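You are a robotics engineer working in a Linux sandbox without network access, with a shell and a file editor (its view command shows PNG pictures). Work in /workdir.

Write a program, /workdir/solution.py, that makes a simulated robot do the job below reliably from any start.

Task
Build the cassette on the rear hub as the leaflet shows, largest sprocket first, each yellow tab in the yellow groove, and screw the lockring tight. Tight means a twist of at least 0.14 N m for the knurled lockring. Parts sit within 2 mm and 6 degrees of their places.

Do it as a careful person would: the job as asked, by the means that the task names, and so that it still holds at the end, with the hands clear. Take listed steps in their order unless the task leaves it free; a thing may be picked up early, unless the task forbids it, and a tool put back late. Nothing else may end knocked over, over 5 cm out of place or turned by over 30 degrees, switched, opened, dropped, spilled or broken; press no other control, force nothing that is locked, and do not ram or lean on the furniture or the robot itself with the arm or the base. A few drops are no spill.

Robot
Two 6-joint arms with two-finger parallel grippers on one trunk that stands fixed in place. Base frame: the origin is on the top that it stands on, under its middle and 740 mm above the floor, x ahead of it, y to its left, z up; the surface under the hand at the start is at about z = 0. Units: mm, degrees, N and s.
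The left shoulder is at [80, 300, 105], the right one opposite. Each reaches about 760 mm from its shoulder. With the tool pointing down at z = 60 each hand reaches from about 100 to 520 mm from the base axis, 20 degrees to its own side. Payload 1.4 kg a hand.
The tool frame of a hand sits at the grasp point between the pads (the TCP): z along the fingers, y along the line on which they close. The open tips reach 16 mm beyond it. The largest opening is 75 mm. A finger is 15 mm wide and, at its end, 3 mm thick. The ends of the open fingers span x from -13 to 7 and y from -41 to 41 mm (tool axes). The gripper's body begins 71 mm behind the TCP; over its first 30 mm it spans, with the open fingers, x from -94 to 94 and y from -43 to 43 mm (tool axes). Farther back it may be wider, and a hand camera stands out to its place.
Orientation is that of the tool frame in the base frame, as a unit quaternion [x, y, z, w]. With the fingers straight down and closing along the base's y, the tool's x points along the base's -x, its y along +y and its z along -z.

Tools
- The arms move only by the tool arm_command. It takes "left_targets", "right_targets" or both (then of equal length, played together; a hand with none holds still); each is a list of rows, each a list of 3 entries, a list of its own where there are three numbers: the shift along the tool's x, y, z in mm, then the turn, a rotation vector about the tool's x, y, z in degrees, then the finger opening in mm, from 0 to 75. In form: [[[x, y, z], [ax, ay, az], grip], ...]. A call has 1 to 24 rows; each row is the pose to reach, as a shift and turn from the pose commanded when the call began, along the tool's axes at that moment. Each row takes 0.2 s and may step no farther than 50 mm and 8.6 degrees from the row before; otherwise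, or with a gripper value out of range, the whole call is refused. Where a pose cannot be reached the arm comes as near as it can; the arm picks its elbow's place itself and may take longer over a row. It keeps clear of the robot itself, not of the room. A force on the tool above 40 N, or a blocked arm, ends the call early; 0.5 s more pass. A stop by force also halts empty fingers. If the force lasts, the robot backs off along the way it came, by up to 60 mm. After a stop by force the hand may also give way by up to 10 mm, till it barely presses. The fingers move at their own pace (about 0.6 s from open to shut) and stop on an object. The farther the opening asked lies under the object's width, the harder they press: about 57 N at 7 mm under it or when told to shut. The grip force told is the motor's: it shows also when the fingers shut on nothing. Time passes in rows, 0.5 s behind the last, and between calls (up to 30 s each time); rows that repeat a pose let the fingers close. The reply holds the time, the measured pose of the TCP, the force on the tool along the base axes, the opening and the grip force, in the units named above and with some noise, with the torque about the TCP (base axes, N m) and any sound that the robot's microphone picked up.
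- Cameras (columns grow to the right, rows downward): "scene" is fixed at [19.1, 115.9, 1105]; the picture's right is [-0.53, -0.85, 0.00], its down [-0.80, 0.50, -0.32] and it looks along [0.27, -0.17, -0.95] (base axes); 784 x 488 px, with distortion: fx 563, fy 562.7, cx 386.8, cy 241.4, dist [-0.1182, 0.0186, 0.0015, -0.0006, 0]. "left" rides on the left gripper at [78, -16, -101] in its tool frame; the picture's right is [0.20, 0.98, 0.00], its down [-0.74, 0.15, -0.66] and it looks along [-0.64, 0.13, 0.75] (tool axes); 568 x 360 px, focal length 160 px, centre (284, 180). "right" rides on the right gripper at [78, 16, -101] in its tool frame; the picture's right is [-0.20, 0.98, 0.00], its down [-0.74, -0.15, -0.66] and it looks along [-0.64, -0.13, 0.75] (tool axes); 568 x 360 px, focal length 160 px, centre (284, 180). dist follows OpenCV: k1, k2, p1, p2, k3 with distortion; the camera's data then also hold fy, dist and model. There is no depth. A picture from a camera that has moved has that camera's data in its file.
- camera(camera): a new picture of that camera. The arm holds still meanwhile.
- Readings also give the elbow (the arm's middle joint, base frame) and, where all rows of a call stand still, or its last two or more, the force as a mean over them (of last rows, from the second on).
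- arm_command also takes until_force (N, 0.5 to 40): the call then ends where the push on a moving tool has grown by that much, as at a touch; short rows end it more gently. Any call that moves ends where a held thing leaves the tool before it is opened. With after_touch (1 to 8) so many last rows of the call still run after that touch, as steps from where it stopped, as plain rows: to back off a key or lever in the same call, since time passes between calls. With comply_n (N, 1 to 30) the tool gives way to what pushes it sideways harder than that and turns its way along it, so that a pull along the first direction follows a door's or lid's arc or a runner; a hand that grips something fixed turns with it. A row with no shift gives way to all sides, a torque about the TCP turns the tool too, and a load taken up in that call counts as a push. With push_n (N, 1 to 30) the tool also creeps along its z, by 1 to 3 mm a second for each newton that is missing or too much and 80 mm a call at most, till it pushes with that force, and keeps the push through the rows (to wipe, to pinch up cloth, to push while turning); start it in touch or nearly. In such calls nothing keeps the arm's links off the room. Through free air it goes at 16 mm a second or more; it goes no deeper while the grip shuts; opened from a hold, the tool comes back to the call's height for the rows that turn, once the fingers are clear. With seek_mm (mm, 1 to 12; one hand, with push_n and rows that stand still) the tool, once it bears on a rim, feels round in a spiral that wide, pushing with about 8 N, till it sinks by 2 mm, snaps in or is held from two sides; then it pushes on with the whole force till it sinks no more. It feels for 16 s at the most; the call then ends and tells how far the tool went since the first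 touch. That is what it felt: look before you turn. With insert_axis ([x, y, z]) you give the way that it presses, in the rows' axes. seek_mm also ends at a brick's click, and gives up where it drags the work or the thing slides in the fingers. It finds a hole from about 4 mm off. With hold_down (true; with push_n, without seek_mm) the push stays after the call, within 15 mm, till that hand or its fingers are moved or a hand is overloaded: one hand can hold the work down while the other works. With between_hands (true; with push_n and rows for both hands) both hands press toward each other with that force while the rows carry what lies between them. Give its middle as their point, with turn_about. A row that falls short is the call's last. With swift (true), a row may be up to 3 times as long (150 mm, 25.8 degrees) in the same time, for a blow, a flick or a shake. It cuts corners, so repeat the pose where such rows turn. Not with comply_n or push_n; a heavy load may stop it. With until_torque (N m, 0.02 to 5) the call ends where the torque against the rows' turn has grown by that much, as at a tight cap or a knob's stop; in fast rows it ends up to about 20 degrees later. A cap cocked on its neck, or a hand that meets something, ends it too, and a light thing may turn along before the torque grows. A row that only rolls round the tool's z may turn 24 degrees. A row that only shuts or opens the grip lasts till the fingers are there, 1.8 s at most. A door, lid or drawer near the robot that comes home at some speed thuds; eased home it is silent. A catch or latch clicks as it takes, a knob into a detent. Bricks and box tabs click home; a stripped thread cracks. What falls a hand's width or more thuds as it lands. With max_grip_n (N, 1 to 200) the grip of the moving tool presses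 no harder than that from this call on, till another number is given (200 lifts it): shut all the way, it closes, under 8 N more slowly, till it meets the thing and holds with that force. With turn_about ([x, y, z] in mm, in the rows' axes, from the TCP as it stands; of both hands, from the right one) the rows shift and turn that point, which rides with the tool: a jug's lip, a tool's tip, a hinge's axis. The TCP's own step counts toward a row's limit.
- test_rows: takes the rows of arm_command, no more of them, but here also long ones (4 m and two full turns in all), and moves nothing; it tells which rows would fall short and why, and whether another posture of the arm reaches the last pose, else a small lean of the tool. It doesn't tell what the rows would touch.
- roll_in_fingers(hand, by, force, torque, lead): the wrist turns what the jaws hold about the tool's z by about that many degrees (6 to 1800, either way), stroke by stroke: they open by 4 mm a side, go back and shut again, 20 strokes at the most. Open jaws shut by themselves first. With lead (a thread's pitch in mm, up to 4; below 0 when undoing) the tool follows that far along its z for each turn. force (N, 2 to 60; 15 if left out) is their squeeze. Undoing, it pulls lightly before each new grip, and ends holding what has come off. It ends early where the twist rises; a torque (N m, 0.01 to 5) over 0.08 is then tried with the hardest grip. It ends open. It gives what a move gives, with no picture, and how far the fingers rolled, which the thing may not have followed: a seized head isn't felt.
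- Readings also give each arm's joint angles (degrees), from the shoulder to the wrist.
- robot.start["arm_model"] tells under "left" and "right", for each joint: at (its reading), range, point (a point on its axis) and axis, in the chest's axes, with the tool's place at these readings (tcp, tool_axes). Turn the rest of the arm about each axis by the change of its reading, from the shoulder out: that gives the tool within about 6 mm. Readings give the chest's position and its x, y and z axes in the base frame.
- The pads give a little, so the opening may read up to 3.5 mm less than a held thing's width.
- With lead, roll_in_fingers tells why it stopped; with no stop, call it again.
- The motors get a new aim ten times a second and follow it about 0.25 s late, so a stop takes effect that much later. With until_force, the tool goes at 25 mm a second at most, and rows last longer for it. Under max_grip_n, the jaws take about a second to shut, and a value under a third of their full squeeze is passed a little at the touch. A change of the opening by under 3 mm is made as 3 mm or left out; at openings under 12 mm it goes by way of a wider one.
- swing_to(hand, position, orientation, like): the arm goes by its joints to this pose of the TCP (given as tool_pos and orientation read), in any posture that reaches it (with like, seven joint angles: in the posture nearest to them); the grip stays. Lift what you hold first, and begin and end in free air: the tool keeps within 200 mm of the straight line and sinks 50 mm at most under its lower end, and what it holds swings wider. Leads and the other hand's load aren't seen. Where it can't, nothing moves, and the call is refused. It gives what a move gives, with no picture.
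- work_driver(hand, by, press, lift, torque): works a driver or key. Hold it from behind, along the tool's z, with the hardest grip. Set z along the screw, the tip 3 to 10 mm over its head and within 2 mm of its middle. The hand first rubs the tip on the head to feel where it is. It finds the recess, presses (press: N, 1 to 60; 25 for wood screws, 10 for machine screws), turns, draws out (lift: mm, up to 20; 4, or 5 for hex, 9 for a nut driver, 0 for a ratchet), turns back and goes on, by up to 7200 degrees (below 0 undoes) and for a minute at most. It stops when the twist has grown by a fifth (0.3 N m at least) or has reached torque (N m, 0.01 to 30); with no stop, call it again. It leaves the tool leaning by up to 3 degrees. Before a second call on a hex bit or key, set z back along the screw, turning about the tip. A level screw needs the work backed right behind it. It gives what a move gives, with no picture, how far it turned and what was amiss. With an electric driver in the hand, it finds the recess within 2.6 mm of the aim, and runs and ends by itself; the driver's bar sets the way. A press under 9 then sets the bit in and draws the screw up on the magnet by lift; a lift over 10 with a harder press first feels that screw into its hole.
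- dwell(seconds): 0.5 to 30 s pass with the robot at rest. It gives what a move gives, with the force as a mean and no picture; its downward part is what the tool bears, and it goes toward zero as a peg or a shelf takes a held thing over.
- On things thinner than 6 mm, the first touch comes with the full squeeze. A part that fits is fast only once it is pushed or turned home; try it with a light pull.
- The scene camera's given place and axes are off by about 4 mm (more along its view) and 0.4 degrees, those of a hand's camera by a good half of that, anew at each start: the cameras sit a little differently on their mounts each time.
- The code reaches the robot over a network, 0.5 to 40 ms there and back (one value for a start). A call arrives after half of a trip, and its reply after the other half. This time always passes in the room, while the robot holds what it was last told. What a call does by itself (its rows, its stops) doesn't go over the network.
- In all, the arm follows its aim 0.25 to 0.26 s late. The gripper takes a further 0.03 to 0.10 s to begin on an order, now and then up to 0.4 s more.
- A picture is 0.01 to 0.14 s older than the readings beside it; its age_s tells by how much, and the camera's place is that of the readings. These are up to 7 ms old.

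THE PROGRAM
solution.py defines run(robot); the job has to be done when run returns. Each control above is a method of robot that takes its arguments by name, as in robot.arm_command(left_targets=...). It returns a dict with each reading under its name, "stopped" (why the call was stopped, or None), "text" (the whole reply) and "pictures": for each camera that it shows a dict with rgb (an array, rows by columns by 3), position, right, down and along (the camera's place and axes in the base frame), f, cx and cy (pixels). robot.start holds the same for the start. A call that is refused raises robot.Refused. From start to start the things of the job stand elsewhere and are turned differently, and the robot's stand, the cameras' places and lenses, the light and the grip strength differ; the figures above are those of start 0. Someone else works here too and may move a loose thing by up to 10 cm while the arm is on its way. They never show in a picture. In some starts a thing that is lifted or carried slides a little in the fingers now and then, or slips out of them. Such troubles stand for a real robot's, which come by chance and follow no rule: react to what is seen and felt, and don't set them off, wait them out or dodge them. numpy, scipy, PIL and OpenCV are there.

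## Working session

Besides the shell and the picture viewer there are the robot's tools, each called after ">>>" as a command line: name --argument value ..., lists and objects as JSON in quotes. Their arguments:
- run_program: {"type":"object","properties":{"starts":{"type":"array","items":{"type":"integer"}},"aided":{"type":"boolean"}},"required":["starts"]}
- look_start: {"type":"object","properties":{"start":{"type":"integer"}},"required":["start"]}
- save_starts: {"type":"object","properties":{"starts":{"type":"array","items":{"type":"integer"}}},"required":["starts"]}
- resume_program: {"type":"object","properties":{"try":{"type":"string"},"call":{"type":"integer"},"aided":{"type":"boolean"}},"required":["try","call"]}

Start 0 reads:
clock: 0.0
left_tool_pos: [396.6, 294.9, 112.9]
left_orientation: [-0.001, 1.0, -0.003, -0.009]
left_ft_force: [-0.2, 0.0, 0.6]
left_wrist_torque: [0.02, -0.01, 0.0]
left_width: 74.9
left_finger_force: 0.1
left_joint angles: [0.6, 25.3, 0.0, 76.5, 79.2, 89.6, 0.7]
left_elbow: [192.9, 299.1, 344.1]
right_tool_pos: [398.6, -295.2, 118.9]
right_orientation: [0.001, 1.0, 0.003, -0.012]
right_ft_force: [-1.4, 0.0, 0.2]
right_wrist_torque: [0.02, 0.01, 0.02]
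right_width: 74.9
right_finger_force: 0.1
right_joint angles: [0.5, 26.3, 0.0, 73.7, 81.4, 89.7, 0.7]
right_elbow: [196.9, -299.1, 342.2]
chest position: [-0.0, 0.1, 104.9]
chest axes: [[1.0, 0.0, 0.0], [0.0, 1.0, 0.0], [0.0, 0.0, 1.0]]
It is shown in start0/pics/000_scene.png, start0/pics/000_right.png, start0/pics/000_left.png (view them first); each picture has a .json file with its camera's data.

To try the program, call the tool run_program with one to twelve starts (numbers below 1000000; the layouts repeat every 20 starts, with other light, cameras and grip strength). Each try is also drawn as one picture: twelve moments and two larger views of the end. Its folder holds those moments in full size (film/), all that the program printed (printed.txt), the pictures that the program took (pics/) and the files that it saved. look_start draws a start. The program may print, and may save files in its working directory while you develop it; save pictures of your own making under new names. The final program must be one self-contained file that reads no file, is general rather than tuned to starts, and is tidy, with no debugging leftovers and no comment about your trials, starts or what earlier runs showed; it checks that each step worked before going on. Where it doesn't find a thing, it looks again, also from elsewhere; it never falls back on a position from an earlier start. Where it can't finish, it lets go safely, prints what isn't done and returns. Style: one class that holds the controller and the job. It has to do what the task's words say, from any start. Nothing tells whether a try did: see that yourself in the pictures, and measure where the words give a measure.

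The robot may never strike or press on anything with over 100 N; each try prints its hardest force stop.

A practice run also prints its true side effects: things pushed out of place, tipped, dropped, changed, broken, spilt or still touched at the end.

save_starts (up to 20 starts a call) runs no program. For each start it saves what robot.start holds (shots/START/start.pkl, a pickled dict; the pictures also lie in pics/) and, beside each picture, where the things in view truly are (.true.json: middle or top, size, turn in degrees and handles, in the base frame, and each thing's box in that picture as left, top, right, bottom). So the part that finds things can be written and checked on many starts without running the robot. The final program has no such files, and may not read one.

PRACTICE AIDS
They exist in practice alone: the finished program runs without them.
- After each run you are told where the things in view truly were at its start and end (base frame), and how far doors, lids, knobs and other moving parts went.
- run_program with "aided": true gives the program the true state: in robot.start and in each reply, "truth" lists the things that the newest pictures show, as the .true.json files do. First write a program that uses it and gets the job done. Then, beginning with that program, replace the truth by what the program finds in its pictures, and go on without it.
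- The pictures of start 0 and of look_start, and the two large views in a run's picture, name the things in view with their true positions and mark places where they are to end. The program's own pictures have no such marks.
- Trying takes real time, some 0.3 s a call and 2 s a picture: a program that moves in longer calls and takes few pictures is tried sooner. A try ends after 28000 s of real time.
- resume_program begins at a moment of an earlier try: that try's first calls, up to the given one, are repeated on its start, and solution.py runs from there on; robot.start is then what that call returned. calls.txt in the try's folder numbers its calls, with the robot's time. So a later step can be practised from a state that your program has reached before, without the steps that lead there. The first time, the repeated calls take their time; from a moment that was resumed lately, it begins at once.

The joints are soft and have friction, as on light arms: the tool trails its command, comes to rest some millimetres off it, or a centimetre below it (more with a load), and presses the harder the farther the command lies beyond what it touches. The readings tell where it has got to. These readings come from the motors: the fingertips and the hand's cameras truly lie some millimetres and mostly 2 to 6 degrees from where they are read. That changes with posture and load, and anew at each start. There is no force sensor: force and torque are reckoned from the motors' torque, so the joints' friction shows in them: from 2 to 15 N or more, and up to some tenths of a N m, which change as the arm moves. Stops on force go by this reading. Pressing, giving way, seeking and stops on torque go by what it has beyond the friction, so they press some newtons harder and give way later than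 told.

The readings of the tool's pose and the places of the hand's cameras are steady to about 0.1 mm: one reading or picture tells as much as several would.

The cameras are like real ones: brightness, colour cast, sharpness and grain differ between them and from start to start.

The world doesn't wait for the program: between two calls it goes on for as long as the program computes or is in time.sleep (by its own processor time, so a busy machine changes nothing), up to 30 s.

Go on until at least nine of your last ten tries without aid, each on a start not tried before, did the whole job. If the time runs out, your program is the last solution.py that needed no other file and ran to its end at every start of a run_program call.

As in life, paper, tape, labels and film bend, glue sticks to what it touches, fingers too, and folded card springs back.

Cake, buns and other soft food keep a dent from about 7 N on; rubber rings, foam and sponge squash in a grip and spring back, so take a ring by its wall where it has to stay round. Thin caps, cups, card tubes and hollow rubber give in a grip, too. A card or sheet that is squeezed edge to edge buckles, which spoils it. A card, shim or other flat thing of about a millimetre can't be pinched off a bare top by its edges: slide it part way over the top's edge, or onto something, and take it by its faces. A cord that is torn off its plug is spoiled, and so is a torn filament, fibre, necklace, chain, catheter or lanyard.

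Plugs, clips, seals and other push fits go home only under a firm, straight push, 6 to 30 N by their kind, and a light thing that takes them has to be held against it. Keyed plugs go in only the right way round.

```bash
cd /workdir; ls -laR . | head -50; cat start0/pics/*.json; nproc; python3 -c "import numpy, scipy, cv2; print(numpy.__version__, scipy.__version__, cv2.__version__)"
```

```text
.:
total 16
drwxr-xr-x  4 agent agent 4096 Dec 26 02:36 .
drwxr-xr-x 22 root  root  4096 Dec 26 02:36 ..
drwxr-xr-x  2 agent agent 4096 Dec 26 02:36 pics
drwxr-xr-x  3 agent agent 4096 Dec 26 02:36 start0

./pics:
total 8
drwxr-xr-x 2 agent agent 4096 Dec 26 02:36 .
drwxr-xr-x 4 agent agent 4096 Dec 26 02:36 ..

./start0:
total 12
drwxr-xr-x 3 agent agent 4096 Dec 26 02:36 .
drwxr-xr-x 4 agent agent 4096 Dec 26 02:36 ..
drwxr-xr-x 2 agent agent 4096 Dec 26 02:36 pics

./start0/pics:
total 1188
drwxr-xr-x 2 agent agent   4096 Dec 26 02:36 .
drwxr-xr-x 3 agent agent   4096 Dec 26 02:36 ..
-rw-r--r-- 1 agent agent    196 Jan  1  1970 000_left.json
-rw-r--r-- 1 agent agent 316432 Jan  1  1970 000_left.png
-rw-r--r-- 1 agent agent    194 Jan  1  1970 000_right.json
-rw-r--r-- 1 agent agent 280578 Jan  1  1970 000_right.png
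-rw-r--r-- 1 agent agent    273 Jan  1  1970 000_scene.json
-rw-r--r-- 1 agent agent 590178 Jan  1  1970 000_scene.png
{"position": [319.8, 280.0, 215.1], "right": [-0.2067, 0.9784, -0.0059], "down": [0.7485, 0.1619, 0.6431], "along": [0.6301, 0.1286, -0.7658], "f": 159.7, "cx": 284.0, "cy": 180.0, "age_s": 0.032}{"position": [322.4, -278.6, 221.7], "right": [0.2033, 0.9792, -0.0005], "down": [0.754, -0.1563, 0.638], "along": [0.6246, -0.13, -0.7701], "f": 159.7, "cx": 284.0, "cy": 180.0, "age_s": 0.051}{"position": [19.1, 115.9, 1105.0], "right": [-0.532, -0.8468, 0.0], "down": [-0.803, 0.5045, -0.3172], "along": [0.2686, -0.1688, -0.9484], "f": 563.0, "cx": 386.8, "cy": 241.4, "fy": 562.7, "dist": [-0.1182, 0.0186, 0.0015, -0.0006, 0], "model": "radial", "age_s": 0.034}2
2.3.5 1.16.1 4.12.0
```

View /workdir/start0/pics/000_scene.png

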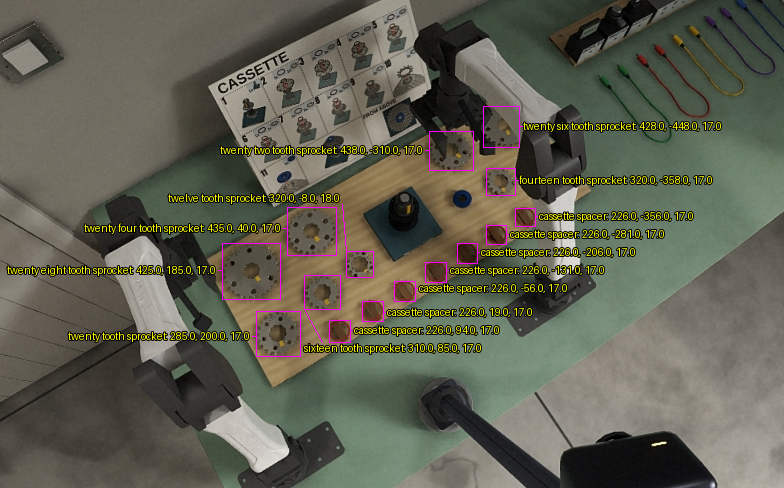

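View /workdir/start0/pics/000_right.png

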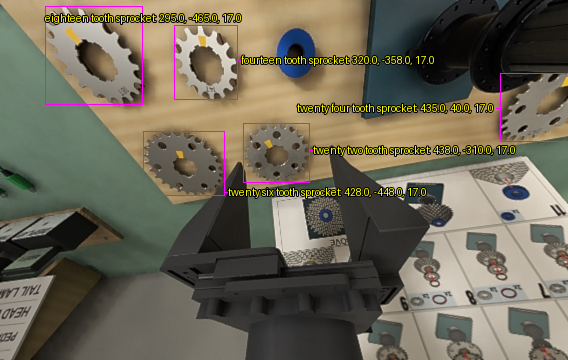

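View /workdir/start0/pics/000_left.png

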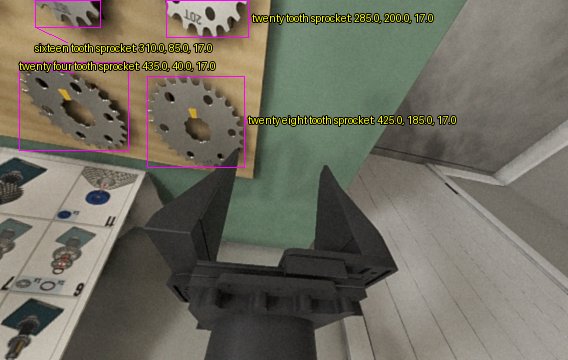

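>>> save_starts --starts '[0,1,2,3,4,5,6,7,8,9,10,11,12,13,14,15,16,17,18,19]'

```text
shots/0: start.pkl, pics/000_scene.true.json, pics/000_right.true.json, pics/000_left.true.json
shots/1: start.pkl, pics/000_scene.true.json, pics/000_right.true.json, pics/000_left.true.json
shots/2: start.pkl, pics/000_scene.true.json, pics/000_right.true.json, pics/000_left.true.json
shots/3: start.pkl, pics/000_scene.true.json, pics/000_right.true.json, pics/000_left.true.json
shots/4: start.pkl, pics/000_scene.true.json, pics/000_right.true.json, pics/000_left.true.json
shots/5: start.pkl, pics/000_scene.true.json, pics/000_right.true.json, pics/000_left.true.json
shots/6: start.pkl, pics/000_scene.true.json, pics/000_right.true.json, pics/000_left.true.json
shots/7: start.pkl, pics/000_scene.true.json, pics/000_right.true.json, pics/000_left.true.json
shots/8: start.pkl, pics/000_scene.true.json, pics/000_right.true.json, pics/000_left.true.json
shots/9: start.pkl, pics/000_scene.true.json, pics/000_right.true.json, pics/000_left.true.json
shots/10: start.pkl, pics/000_scene.true.json, pics/000_right.true.json, pics/000_left.true.json
shots/11: start.pkl, pics/000_scene.true.json, pics/000_right.true.json, pics/000_left.true.json
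shots/12: start.pkl, pics/000_scene.true.json, pics/000_right.true.json, pics/000_left.true.json
shots/13: start.pkl, pics/000_scene.true.json, pics/000_right.true.json, pics/000_left.true.json
shots/14: start.pkl, pics/000_scene.true.json, pics/000_right.true.json, pics/000_left.true.json
shots/15: start.pkl, pics/000_scene.true.json, pics/000_right.true.json, pics/000_left.true.json
shots/16: start.pkl, pics/000_scene.true.json, pics/000_right.true.json, pics/000_left.true.json
shots/17: start.pkl, pics/000_scene.true.json, pics/000_right.true.json, pics/000_left.true.json
shots/18: start.pkl, pics/000_scene.true.json, pics/000_right.true.json, pics/000_left.true.json
shots/19: start.pkl, pics/000_scene.true.json, pics/000_right.true.json, pics/000_left.true.json
```

```bash
cd /workdir; ls -R shots | head -30; cat shots/0/pics/*scene*true.json; python3 -c "
import pickle
d=pickle.load(open('shots/0/start.pkl','rb'))
for k,v in d.items():
    if k!='pictures': print(k, v)
for k,v in d['pictures'].items(): print(k, {a:(b if a!='rgb' else b.shape) for a,b in v.items()})
"
```

```text
shots:
0
1
10
11
12
13
14
15
16
17
18
19
2
3
4
5
6
7
8
9

shots/0:
pics
start.pkl

shots/0/pics:
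000_left.json
000_left.png
000_left.true.json
{"time_s": 0.0, "things": [{"name": "twenty eight tooth sprocket", "centre": [425.0, 185.0, 17.0], "size": [116.0, 118.0, 2.0], "yaw": -82.0, "tilt": 0, "foot_top_z": [16.0, 18.0], "box": [222, 243, 280, 299]}, {"name": "cassette spacer", "centre": [226.0, 94.0, 17.0], "size": [40.0, 41.0, 3.0], "yaw": -90.0, "tilt": 0, "foot_top_z": [16.0, 19.0], "box": [329, 320, 350, 342]}, {"name": "twenty six tooth sprocket", "centre": [428.0, -448.0, 17.0], "size": [108.0, 110.0, 2.0], "yaw": -104.0, "tilt": 0, "foot_top_z": [16.0, 18.0], "box": [483, 106, 519, 147]}, {"name": "cassette spacer", "centre": [226.0, 19.0, 17.0], "size": [40.0, 41.0, 3.0], "yaw": -90.0, "tilt": 0, "foot_top_z": [16.0, 19.0], "box": [362, 301, 383, 321]}, {"name": "twenty four tooth sprocket", "centre": [435.0, 40.0, 17.0], "size": [100.0, 102.0, 2.0], "yaw": -85.0, "tilt": 0, "foot_top_z": [16.0, 18.0], "box": [287, 207, 336, 255]}, {"name": "cassette spacer", "centre": [226.0, -56.0, 17.0], "size": [40.0, 41.0, 3.0], "yaw": -90.0, "tilt": 0, "foot_top_z": [16.0, 19.0], "box": [394, 281, 415, 301]}, {"name": "twenty two tooth sprocket", "centre": [438.0, -310.0, 17.0], "size": [92.0, 94.0, 2.0], "yaw": -73.0, "tilt": 0, "foot_top_z": [16.0, 18.0], "box": [429, 131, 473, 170]}, {"name": "cassette spacer", "centre": [226.0, -131.0, 17.0], "size": [40.0, 41.0, 3.0], "yaw": -90.0, "tilt": 0, "foot_top_z": [16.0, 19.0], "box": [425, 262, 446, 282]}, {"name": "twenty tooth sprocket", "centre": [285.0, 200.0, 17.0], "size": [84.0, 86.0, 2.0], "yaw": -99.0, "tilt": 0, "foot_top_z": [16.0, 18.0], "box": [256, 311, 300, 356]}, {"name": "cassette spacer", "centre": [226.0, -206.0, 17.0], "size": [40.0, 41.0, 3.0], "yaw": -90.0, "tilt": 0, "foot_top_z": [16.0, 19.0], "box":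 [457, 243, 477, 263]}, {"name": "eighteen tooth sprocket", "centre": [295.0, -465.0, 17.0], "size": [76.0, 78.0, 2.0], "yaw": -78.0, "tilt": 0, "foot_top_z": [16.0, 18.0]}, {"name": "cassette spacer", "centre": [226.0, -281.0, 17.0], "size": [40.0, 41.0, 3.0], "yaw": -90.0, "tilt": 0, "foot_top_z": [16.0, 19.0], "box": [486, 225, 506, 244]}, {"name": "sixteen tooth sprocket", "centre": [310.0, 85.0, 17.0], "size": [68.0, 70.0, 2.0], "yaw": -96.0, "tilt": 0, "foot_top_z": [16.0, 18.0], "box": [304, 275, 340, 309]}, {"name": "cassette spacer", "centre": [226.0, -356.0, 17.0], "size": [40.0, 41.0, 3.0], "yaw": -90.0, "tilt": 0, "foot_top_z": [16.0, 19.0], "box": [515, 208, 535, 226]}, {"name": "fourteen tooth sprocket", "centre": [320.0, -358.0, 17.0], "size": [61.0, 61.0, 2.0], "yaw": -106.0, "tilt": 0, "foot_top_z": [16.0, 18.0], "box": [486, 168, 515, 195]}, {"name": "twelve tooth sprocket", "centre": [320.0, -8.0, 18.0], "size": [53.0, 53.0, 4.0], "yaw": -80.0, "tilt": 0, "foot_top_z": [16.0, 20.0], "box": [346, 251, 373, 277]}]}stopped None
text clock: 0.0
left_tool_pos: [396.6, 294.9, 112.9]
left_orientation: [-0.001, 1.0, -0.003, -0.009]
left_ft_force: [-0.2, 0.0, 0.6]
left_wrist_torque: [0.02, -0.01, 0.0]
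left_width: 74.9
left_finger_force: 0.1
left_joint angles: [0.6, 25.3, 0.0, 76.5, 79.2, 89.6, 0.7]
left_elbow: [192.9, 299.1, 344.1]
right_tool_pos: [398.6, -295.2, 118.9]
right_orientation: [0.001, 1.0, 0.003, -0.012]
right_ft_force: [-1.4, 0.0, 0.2]
right_wrist_torque: [0.02, 0.01, 0.02]
right_width: 74.9
right_finger_force: 0.1
right_joint angles: [0.5, 26.3, 0.0, 73.7, 81.4, 89.7, 0.7]
right_elbow: [196.9, -299.1, 342.2]
chest position: [-0.0, 0.1, 104.9]
chest axes: [[1.0, 0.0, 0.0], [0.0, 1.0, 0.0], [0.0, 0.0, 1.0]]
clock 0.0
left_tool_pos [396.6, 294.9, 112.9]
left_orientation [-0.001, 1.0, -0.003, -0.009]
left_ft_force [-0.2, 0.0, 0.6]
left_wrist_torque [0.02, -0.01, 0.0]
left_width 74.9
left_finger_force 0.1
left_joint angles [0.6, 25.3, 0.0, 76.5, 79.2, 89.6, 0.7]
left_elbow [192.9, 299.1, 344.1]
right_tool_pos [398.6, -295.2, 118.9]
right_orientation [0.001, 1.0, 0.003, -0.012]
right_ft_force [-1.4, 0.0, 0.2]
right_wrist_torque [0.02, 0.01, 0.02]
right_width 74.9
right_finger_force 0.1
right_joint angles [0.5, 26.3, 0.0, 73.7, 81.4, 89.7, 0.7]
right_elbow [196.9, -299.1, 342.2]
chest position [-0.0, 0.1, 104.9]
chest axes [[1.0, 0.0, 0.0], [0.0, 1.0, 0.0], [0.0, 0.0, 1.0]]
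arm_model {'left': {'at': [0.56, 25.28, 0.0, 76.52, 79.16, 89.55, 0.66], 'range': [[-148.0, 173.0], [-88.0, 118.0], [0.0, 0.0], [2.0, 175.0], [-88.0, 88.0], [2.0, 178.0], [-118.0, 118.0]], 'point': [[60.0, 300.0, -40.9], [80.0, 299.8, 0.0], [80.0, 299.8, 0.0], [192.7, 298.7, 238.8], [444.8, 296.2, 247.4], [483.1, 295.9, 172.7], [443.0, 296.0, 138.1]], 'axis': [[0.0, 0.0, -1.0], [0.0098, 1.0, 0.0], [0.0, 0.0, 0.0], [0.0098, 1.0, 0.0], [0.0098, 1.0, 0.0], [0.9998, -0.0098, -0.0167], [0.0168, 0.0077, 0.9998]], 'slides': [False, False, False, False, False, False, False], 'tcp': [396.8, 294.9, 7.9], 'tool_axes': [[-0.9999, -0.0017, 0.0168], [-0.0019, 1.0, -0.0076], [-0.0168, -0.0077, -0.9998]]}, 'right': {'at': [0.54, 26.32, 0.0, 73.7, 81.37, 89.65, 0.66], 'range': [[-148.0, 173.0], [-88.0, 118.0], [0.0, 0.0], [2.0, 175.0], [-88.0, 88.0], [2.0, 178.0], [-118.0, 118.0]], 'point': [[60.0, -300.0, -40.9], [80.0, -299.8, 0.0], [80.0, -299.8, 0.0], [197.0, -298.7, 236.7], [448.7, -296.3, 253.1], [486.4, -296.0, 178.2], [446.1, -296.1, 143.9]], 'axis': [[0.0, 0.0, 1.0], [-0.0094, 1.0, 0.0], [0.0, 0.0, 0.0], [-0.0094, 1.0, 0.0], [-0.0094, 1.0, 0.0], [-0.9997, -0.0094, 0.0242], [-0.0243, 0.0059, -0.9997]], 'slides': [False, False, False, False, False, False, False], 'tcp': [398.9, -295.3, 14.0], 'tool_axes': [[-0.9997, 0.0021, 0.0243], [0.0022, 1.0, 0.0058], [-0.0243, 0.0059, -0.9997]]}}
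scene {'position': array([  19.1,  115.9, 1105. ]), 'right': array([-0.532 , -0.8468,  0.    ]), 'down': array([-0.803 ,  0.5045, -0.3172]), 'along': array([ 0.2686, -0.1688, -0.9484]), 'f': 563.0, 'cx': 386.8, 'cy': 241.4, 'fy': 562.7, 'dist': array([-0.1182,  0.0186,  0.0015, -0.0006,  0.    ]), 'model': 'radial', 'age_s': 0.034, 'rgb': (488, 784, 3)}
right {'position': array([ 322.4, -278.6,  221.7]), 'right': array([ 2.033e-01,  9.792e-01, -5.000e-04]), 'down': array([ 0.754 , -0.1563,  0.638 ]), 'along': array([ 0.6246, -0.13  , -0.7701]), 'f': 159.7, 'cx': 284.0, 'cy': 180.0, 'age_s': 0.051, 'rgb': (360, 568, 3)}
left {'position': array([319.8, 280. , 215.1]), 'right': array([-0.2067,  0.9784, -0.0059]), 'down': array([0.7485, 0.1619, 0.6431]), 'along': array([ 0.6301,  0.1286, -0.7658]), 'f': 159.7, 'cx': 284.0, 'cy': 180.0, 'age_s': 0.032, 'rgb': (360, 568, 3)}
```

```bash
cd /workdir; mkdir -p tmp; cat > tmp/mont.py <<'E'
import pickle, numpy as np, cv2, json
ims=[pickle.load(open(f'shots/{i}/start.pkl','rb'))['pictures']['scene']['rgb'] for i in range(20)]
print([i.shape for i in ims])
for k in range(5):
    a=[cv2.resize(i,(784,488)) for i in ims[4*k:4*k+4]]
    m=np.vstack([np.hstack(a[:2]),np.hstack(a[2:])])
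    cv2.imwrite(f'tmp/m{k}.png',m[:,:,::-1])
im=ims[0]
cv2.imwrite('tmp/leaf.png',cv2.resize(im[0:200,200:440,::-1],None,fx=6,fy=6,interpolation=cv2.INTER_CUBIC))
cv2.imwrite('tmp/board.png',cv2.resize(im[100:390,200:600,::-1],None,fx=4,fy=4,interpolation=cv2.INTER_CUBIC))
for i in range(20):
    d=pickle.load(open(f'shots/{i}/start.pkl','rb'))
    t=json.load(open(f'shots/{i}/pics/000_scene.true.json'))
    print(i,d['pictures']['scene']['position'],d['pictures']['scene']['f'],d['pictures']['left']['f'],d['pictures']['right']['f'], d['left_tool_pos'],d['right_tool_pos'],d['chest position'])
    print('   ',[(x['name'].replace(' tooth sprocket','').replace('cassette ',''),[int(c) for c in x['centre']],int(x['yaw'])) for x in t['things']])
E
python3 tmp/mont.py
```

```text
[(488, 784, 3), (488, 784, 3), (488, 784, 3), (488, 784, 3), (488, 784, 3), (488, 784, 3), (488, 784, 3), (488, 784, 3), (488, 784, 3), (488, 784, 3), (488, 784, 3), (488, 784, 3), (488, 784, 3), (488, 784, 3), (488, 784, 3), (488, 784, 3), (488, 784, 3), (488, 784, 3), (488, 784, 3), (488, 784, 3)]
0 [  19.1  115.9 1105. ] 563.0 159.7 159.7 [396.6, 294.9, 112.9] [398.6, -295.2, 118.9] [-0.0, 0.1, 104.9]
    [('twenty eight', [425, 185, 17], -82), ('spacer', [226, 94, 17], -90), ('twenty six', [428, -448, 17], -104), ('spacer', [226, 19, 17], -90), ('twenty four', [435, 40, 17], -85), ('spacer', [226, -56, 17], -90), ('twenty two', [438, -310, 17], -73), ('spacer', [226, -131, 17], -90), ('twenty', [285, 200, 17], -99), ('spacer', [226, -206, 17], -90), ('eighteen', [295, -465, 17], -78), ('spacer', [226, -281, 17], -90), ('sixteen', [310, 85, 17], -96), ('spacer', [226, -356, 17], -90), ('fourteen', [320, -358, 17], -106), ('twelve', [320, -8, 18], -80)]
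1 [  30.    79.  1109.5] 551.0 159.7 159.7 [396.5, 295.1, 112.4] [397.0, -295.7, 119.1] [-0.0, 0.0, 105.1]
    [('twenty eight', [425, 285, 17], -82), ('spacer', [226, 194, 17], -90), ('twenty six', [428, -348, 17], -104), ('spacer', [226, 119, 17], -90), ('twenty four', [435, 140, 17], -85), ('spacer', [226, 44, 17], -90), ('twenty two', [438, -210, 17], -73), ('spacer', [226, -31, 17], -90), ('twenty', [285, 300, 17], -99), ('spacer', [226, -106, 17], -90), ('eighteen', [295, -365, 17], -78), ('spacer', [226, -181, 17], -90), ('sixteen', [310, 185, 17], -96), ('spacer', [226, -256, 17], -90), ('fourteen', [320, -258, 17], -106), ('twelve', [320, 92, 18], -80)]
2 [ -77.8  -35.7 1083.2] 601.0 159.7 159.7 [396.7, 294.8, 113.2] [397.7, -295.8, 119.4] [0.0, -0.1, 104.9]
    [('twenty eight', [425, 335, 17], -82), ('spacer', [226, 244, 17], -90), ('twenty six', [428, -298, 17], -104), ('spacer', [226, 169, 17], -90), ('twenty four', [435, 190, 17], -85), ('spacer', [226, 94, 17], -90), ('twenty two', [438, -160, 17], -73), ('spacer', [226, 19, 17], -90), ('twenty', [285, 350, 17], -99), ('spacer', [226, -56, 17], -90), ('eighteen', [295, -315, 17], -78), ('spacer', [226, -131, 17], -90), ('sixteen', [310, 235, 17], -96), ('spacer', [226, -206, 17], -90), ('fourteen', [320, -208, 17], -106), ('twelve', [320, 142, 18], -80)]
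3 [  44.4  129.4 1105.8] 576.2 159.7 159.7 [396.4, 295.2, 107.0] [398.0, -295.0, 118.9] [-0.1, 0.2, 105.0]
    [('twenty eight', [425, 185, 17], -82), ('spacer', [226, 94, 17], -90), ('twenty six', [428, -448, 17], -104), ('spacer', [226, 19, 17], -90), ('twenty four', [435, 40, 17], -85), ('spacer', [226, -56, 17], -90), ('twenty two', [438, -310, 17], -73), ('spacer', [226, -131, 17], -90), ('twenty', [285, 200, 17], -99), ('spacer', [226, -206, 17], -90), ('eighteen', [295, -465, 17], -78), ('spacer', [226, -281, 17], -90), ('sixteen', [310, 85, 17], -96), ('spacer', [226, -356, 17], -90), ('fourteen', [320, -358, 17], -106), ('twelve', [320, -8, 18], -80)]
4 [ -22.6   37.2 1113.3] 580.4 159.7 159.7 [397.0, 295.2, 108.7] [397.9, -295.4, 118.6] [-0.2, -0.1, 105.2]
    [('twenty eight', [375, 285, 17], -82), ('spacer', [176, 194, 17], -90), ('twenty six', [378, -348, 17], -104), ('spacer', [176, 119, 17], -90), ('twenty four', [385, 140, 17], -85), ('spacer', [176, 44, 17], -90), ('twenty two', [388, -210, 17], -73), ('spacer', [176, -31, 17], -90), ('twenty', [235, 300, 17], -99), ('spacer', [176, -106, 17], -90), ('eighteen', [245, -365, 17], -78), ('spacer', [176, -181, 17], -90), ('sixteen', [260, 185, 17], -96), ('spacer', [176, -256, 17], -90), ('fourteen', [270, -258, 17], -106), ('twelve', [270, 92, 18], -80)]
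5 [  29.6  106.8 1094.9] 535.3 159.7 159.7 [397.1, 295.2, 112.8] [397.8, -295.4, 119.2] [0.1, -0.1, 105.0]
    [('twenty eight', [425, 235, 17], -82), ('spacer', [226, 144, 17], -90), ('twenty six', [428, -398, 17], -104), ('spacer', [226, 69, 17], -90), ('twenty four', [435, 90, 17], -85), ('spacer', [226, -6, 17], -90), ('twenty two', [438, -260, 17], -73), ('spacer', [226, -81, 17], -90), ('twenty', [285, 250, 17], -99), ('spacer', [226, -156, 17], -90), ('eighteen', [295, -415, 17], -78), ('spacer', [226, -231, 17], -90), ('sixteen', [310, 135, 17], -96), ('spacer', [226, -306, 17], -90), ('fourteen', [320, -308, 17], -106), ('twelve', [320, 42, 18], -80)]
6 [  46.7  140.2 1092.1] 548.6 159.7 159.7 [397.3, 295.5, 112.4] [397.1, -295.5, 119.1] [-0.0, 0.2, 105.0]
    [('twenty eight', [425, 235, 17], -82), ('spacer', [226, 144, 17], -90), ('twenty six', [428, -398, 17], -104), ('spacer', [226, 69, 17], -90), ('twenty four', [435, 90, 17], -85), ('spacer', [226, -6, 17], -90), ('twenty two', [438, -260, 17], -73), ('spacer', [226, -81, 17], -90), ('twenty', [285, 250, 17], -99), ('spacer', [226, -156, 17], -90), ('eighteen', [295, -415, 17], -78), ('spacer', [226, -231, 17], -90), ('sixteen', [310, 135, 17], -96), ('spacer', [226, -306, 17], -90), ('fourteen', [320, -308, 17], -106), ('twelve', [320, 42, 18], -80)]
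7 [ -55.6  111.2 1439.9] 603.5 159.7 159.7 [396.4, 295.2, 112.8] [397.4, -295.8, 118.9] [0.1, 0.2, 105.0]
    [('twenty eight', [425, 235, 17], -82), ('spacer', [226, 144, 17], -90), ('twenty six', [428, -398, 17], -104), ('spacer', [226, 69, 17], -90), ('twenty four', [435, 90, 17], -85), ('spacer', [226, -6, 17], -90), ('twenty two', [438, -260, 17], -73), ('spacer', [226, -81, 17], -90), ('twenty', [285, 250, 17], -99), ('spacer', [226, -156, 17], -90), ('eighteen', [295, -415, 17], -78), ('spacer', [226, -231, 17], -90), ('sixteen', [310, 135, 17], -96), ('spacer', [226, -306, 17], -90), ('fourteen', [320, -308, 17], -106), ('twelve', [320, 42, 18], -80)]
8 [  52.3  149.5 1100.8] 603.5 159.7 159.7 [397.5, 294.8, 112.2] [396.2, -294.8, 118.9] [0.1, -0.1, 105.2]
    [('twenty eight', [425, 185, 17], -82), ('spacer', [226, 94, 17], -90), ('twenty six', [428, -448, 17], -104), ('spacer', [226, 19, 17], -90), ('twenty four', [435, 40, 17], -85), ('spacer', [226, -56, 17], -90), ('twenty two', [438, -310, 17], -73), ('spacer', [226, -131, 17], -90), ('twenty', [285, 200, 17], -99), ('spacer', [226, -206, 17], -90), ('eighteen', [295, -465, 17], -78), ('spacer', [226, -281, 17], -90), ('sixteen', [310, 85, 17], -96), ('spacer', [226, -356, 17], -90), ('fourteen', [320, -358, 17], -106), ('twelve', [320, -8, 18], -80)]
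9 [ -68.5   65.3 1083.3] 582.1 159.7 159.7 [395.6, 295.4, 113.3] [397.7, -296.0, 119.1] [0.0, 0.0, 105.1]
    [('twenty eight', [425, 285, 17], -82), ('spacer', [226, 194, 17], -90), ('twenty six', [428, -348, 17], -104), ('spacer', [226, 119, 17], -90), ('twenty four', [435, 140, 17], -85), ('spacer', [226, 44, 17], -90), ('twenty two', [438, -210, 17], -73), ('spacer', [226, -31, 17], -90), ('twenty', [285, 300, 17], -99), ('spacer', [226, -106, 17], -90), ('eighteen', [295, -365, 17], -78), ('spacer', [226, -181, 17], -90), ('sixteen', [310, 185, 17], -96), ('spacer', [226, -256, 17], -90), ('fourteen', [320, -258, 17], -106), ('twelve', [320, 92, 18], -80)]
10 [  88.   156.3 1098.8] 563.4 159.7 159.7 [396.7, 295.7, 112.4] [398.3, -294.8, 119.1] [0.1, 0.0, 105.0]
    [('twenty eight', [425, 235, 17], -82), ('spacer', [226, 144, 17], -90), ('twenty six', [428, -398, 17], -104), ('spacer', [226, 69, 17], -90), ('twenty four', [435, 90, 17], -85), ('spacer', [226, -6, 17], -90), ('twenty two', [438, -260, 17], -73), ('spacer', [226, -81, 17], -90), ('twenty', [285, 250, 17], -99), ('spacer', [226, -156, 17], -90), ('eighteen', [295, -415, 17], -78), ('spacer', [226, -231, 17], -90), ('sixteen', [310, 135, 17], -96), ('spacer', [226, -306, 17], -90), ('fourteen', [320, -308, 17], -106), ('twelve', [320, 42, 18], -80)]
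11 [ -11.7   98.7 1096.4] 549.9 159.7 159.7 [396.7, 295.5, 108.8] [398.6, -294.9, 118.8] [0.1, -0.1, 104.9]
    [('twenty eight', [425, 285, 17], -82), ('spacer', [226, 194, 17], -90), ('twenty six', [428, -348, 17], -104), ('spacer', [226, 119, 17], -90), ('twenty four', [435, 140, 17], -85), ('spacer', [226, 44, 17], -90), ('twenty two', [438, -210, 17], -73), ('spacer', [226, -31, 17], -90), ('twenty', [285, 300, 17], -99), ('spacer', [226, -106, 17], -90), ('eighteen', [295, -365, 17], -78), ('spacer', [226, -181, 17], -90), ('sixteen', [310, 185, 17], -96), ('spacer', [226, -256, 17], -90), ('fourteen', [320, -258, 17], -106), ('twelve', [320, 92, 18], -80)]
12 [   4.6  187.4 1070. ] 563.3 159.7 159.7 [395.2, 295.4, 113.0] [396.7, -295.1, 119.3] [0.0, 0.0, 105.0]
    [('twenty eight', [425, 235, 17], -82), ('spacer', [226, 144, 17], -90), ('twenty six', [428, -398, 17], -104), ('spacer', [226, 69, 17], -90), ('twenty four', [435, 90, 17], -85), ('spacer', [226, -6, 17], -90), ('twenty two', [438, -260, 17], -73), ('spacer', [226, -81, 17], -90), ('twenty', [285, 250, 17], -99), ('spacer', [226, -156, 17], -90), ('eighteen', [295, -415, 17], -78), ('spacer', [226, -231, 17], -90), ('sixteen', [310, 135, 17], -96), ('spacer', [226, -306, 17], -90), ('fourteen', [320, -308, 17], -106), ('twelve', [320, 42, 18], -80)]
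13 [ -520.9 -1081.9  1455.1] 603.5 159.7 159.7 [396.4, 294.7, 119.6] [395.8, -295.3, 120.6] [-0.1, 0.0, 105.0]
    [('twenty eight', [375, 135, 17], -82), ('spacer', [176, 44, 17], -90), ('twenty six', [378, -498, 17], -104), ('spacer', [176, -31, 17], -90), ('twenty four', [385, -10, 17], -85), ('spacer', [176, -106, 17], -90), ('twenty two', [388, -360, 17], -73), ('twenty', [235, 150, 17], -99), ('eighteen', [245, -515, 17], -78), ('spacer', [176, -331, 17], -90), ('sixteen', [260, 35, 17], -96), ('spacer', [176, -406, 17], -90), ('fourteen', [270, -408, 17], -106), ('twelve', [270, -58, 18], -80), ('knurled lockring', [241, -278, 15], -83), ('rear hub', [300, -180, 79], -90)]
14 [  71.2  133.5 1101.4] 548.6 159.7 159.7 [396.1, 295.0, 112.5] [398.0, -295.3, 119.1] [-0.1, 0.0, 105.2]
    [('twenty eight', [425, 235, 17], -82), ('spacer', [226, 144, 17], -90), ('twenty six', [428, -398, 17], -104), ('spacer', [226, 69, 17], -90), ('twenty four', [435, 90, 17], -85), ('spacer', [226, -6, 17], -90), ('twenty two', [438, -260, 17], -73), ('spacer', [226, -81, 17], -90), ('twenty', [285, 250, 17], -99), ('spacer', [226, -156, 17], -90), ('eighteen', [295, -415, 17], -78), ('spacer', [226, -231, 17], -90), ('sixteen', [310, 135, 17], -96), ('spacer', [226, -306, 17], -90), ('fourteen', [320, -308, 17], -106), ('twelve', [320, 42, 18], -80)]
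15 [  43.3  199.  1074.4] 603.5 159.7 159.7 [397.0, 295.1, 114.0] [394.6, -295.5, 120.9] [0.1, -0.0, 104.8]
    [('twenty eight', [425, 235, 17], -82), ('spacer', [226, 144, 17], -90), ('twenty six', [428, -398, 17], -104), ('spacer', [226, 69, 17], -90), ('twenty four', [435, 90, 17], -85), ('spacer', [226, -6, 17], -90), ('twenty two', [438, -260, 17], -73), ('spacer', [226, -81, 17], -90), ('twenty', [285, 250, 17], -99), ('spacer', [226, -156, 17], -90), ('eighteen', [295, -415, 17], -78), ('spacer', [226, -231, 17], -90), ('sixteen', [310, 135, 17], -96), ('spacer', [226, -306, 17], -90), ('fourteen', [320, -308, 17], -106), ('twelve', [320, 42, 18], -80)]
16 [  68.7   10.6 1120.2] 573.9 159.7 159.7 [396.0, 295.9, 109.4] [399.1, -295.2, 118.4] [0.1, 0.1, 104.9]
    [('twenty eight', [425, 235, 17], -82), ('spacer', [226, 144, 17], -90), ('twenty six', [428, -398, 17], -104), ('spacer', [226, 69, 17], -90), ('twenty four', [435, 90, 17], -85), ('spacer', [226, -6, 17], -90), ('twenty two', [438, -260, 17], -73), ('spacer', [226, -81, 17], -90), ('twenty', [285, 250, 17], -99), ('spacer', [226, -156, 17], -90), ('eighteen', [295, -415, 17], -78), ('spacer', [226, -231, 17], -90), ('sixteen', [310, 135, 17], -96), ('spacer', [226, -306, 17], -90), ('fourteen', [320, -308, 17], -106), ('twelve', [320, 42, 18], -80)]
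17 [  55.7   93.1 1112.3] 540.5 159.7 159.7 [398.6, 295.2, 111.7] [397.8, -295.6, 119.4] [-0.1, 0.0, 105.0]
    [('twenty eight', [425, 285, 17], -82), ('spacer', [226, 194, 17], -90), ('twenty six', [428, -348, 17], -104), ('spacer', [226, 119, 17], -90), ('twenty four', [435, 140, 17], -85), ('spacer', [226, 44, 17], -90), ('twenty two', [438, -210, 17], -73), ('spacer', [226, -31, 17], -90), ('twenty', [285, 300, 17], -99), ('spacer', [226, -106, 17], -90), ('eighteen', [295, -365, 17], -78), ('spacer', [226, -181, 17], -90), ('sixteen', [310, 185, 17], -96), ('spacer', [226, -256, 17], -90), ('fourteen', [320, -258, 17], -106), ('twelve', [320, 92, 18], -80)]
18 [-122.8  -18.2 1083.9] 598.0 159.7 159.7 [397.6, 294.9, 118.1] [394.8, -295.6, 124.6] [-0.0, 0.0, 105.1]
    [('twenty eight', [375, 285, 17], -82), ('spacer', [176, 194, 17], -90), ('twenty six', [378, -348, 17], -104), ('spacer', [176, 119, 17], -90), ('twenty four', [385, 140, 17], -85), ('spacer', [176, 44, 17], -90), ('twenty two', [388, -210, 17], -73), ('spacer', [176, -31, 17], -90), ('twenty', [235, 300, 17], -99), ('spacer', [176, -106, 17], -90), ('eighteen', [245, -365, 17], -78), ('spacer', [176, -181, 17], -90), ('sixteen', [260, 185, 17], -96), ('spacer', [176, -256, 17], -90), ('fourteen', [270, -258, 17], -106), ('twelve', [270, 92, 18], -80)]
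19 [  81.8   99.7 1121.7] 560.4 159.7 159.7 [394.3, 295.4, 112.5] [396.7, -295.6, 118.9] [-0.1, 0.0, 105.1]
    [('twenty eight', [425, 185, 17], -82), ('spacer', [226, 94, 17], -90), ('twenty six', [428, -448, 17], -104), ('spacer', [226, 19, 17], -90), ('twenty four', [435, 40, 17], -85), ('spacer', [226, -56, 17], -90), ('twenty two', [438, -310, 17], -73), ('spacer', [226, -131, 17], -90), ('twenty', [285, 200, 17], -99), ('spacer', [226, -206, 17], -90), ('eighteen', [295, -465, 17], -78), ('spacer', [226, -281, 17], -90), ('sixteen', [310, 85, 17], -96), ('spacer', [226, -356, 17], -90), ('fourteen', [320, -358, 17], -106), ('twelve', [320, -8, 18], -80)]
```

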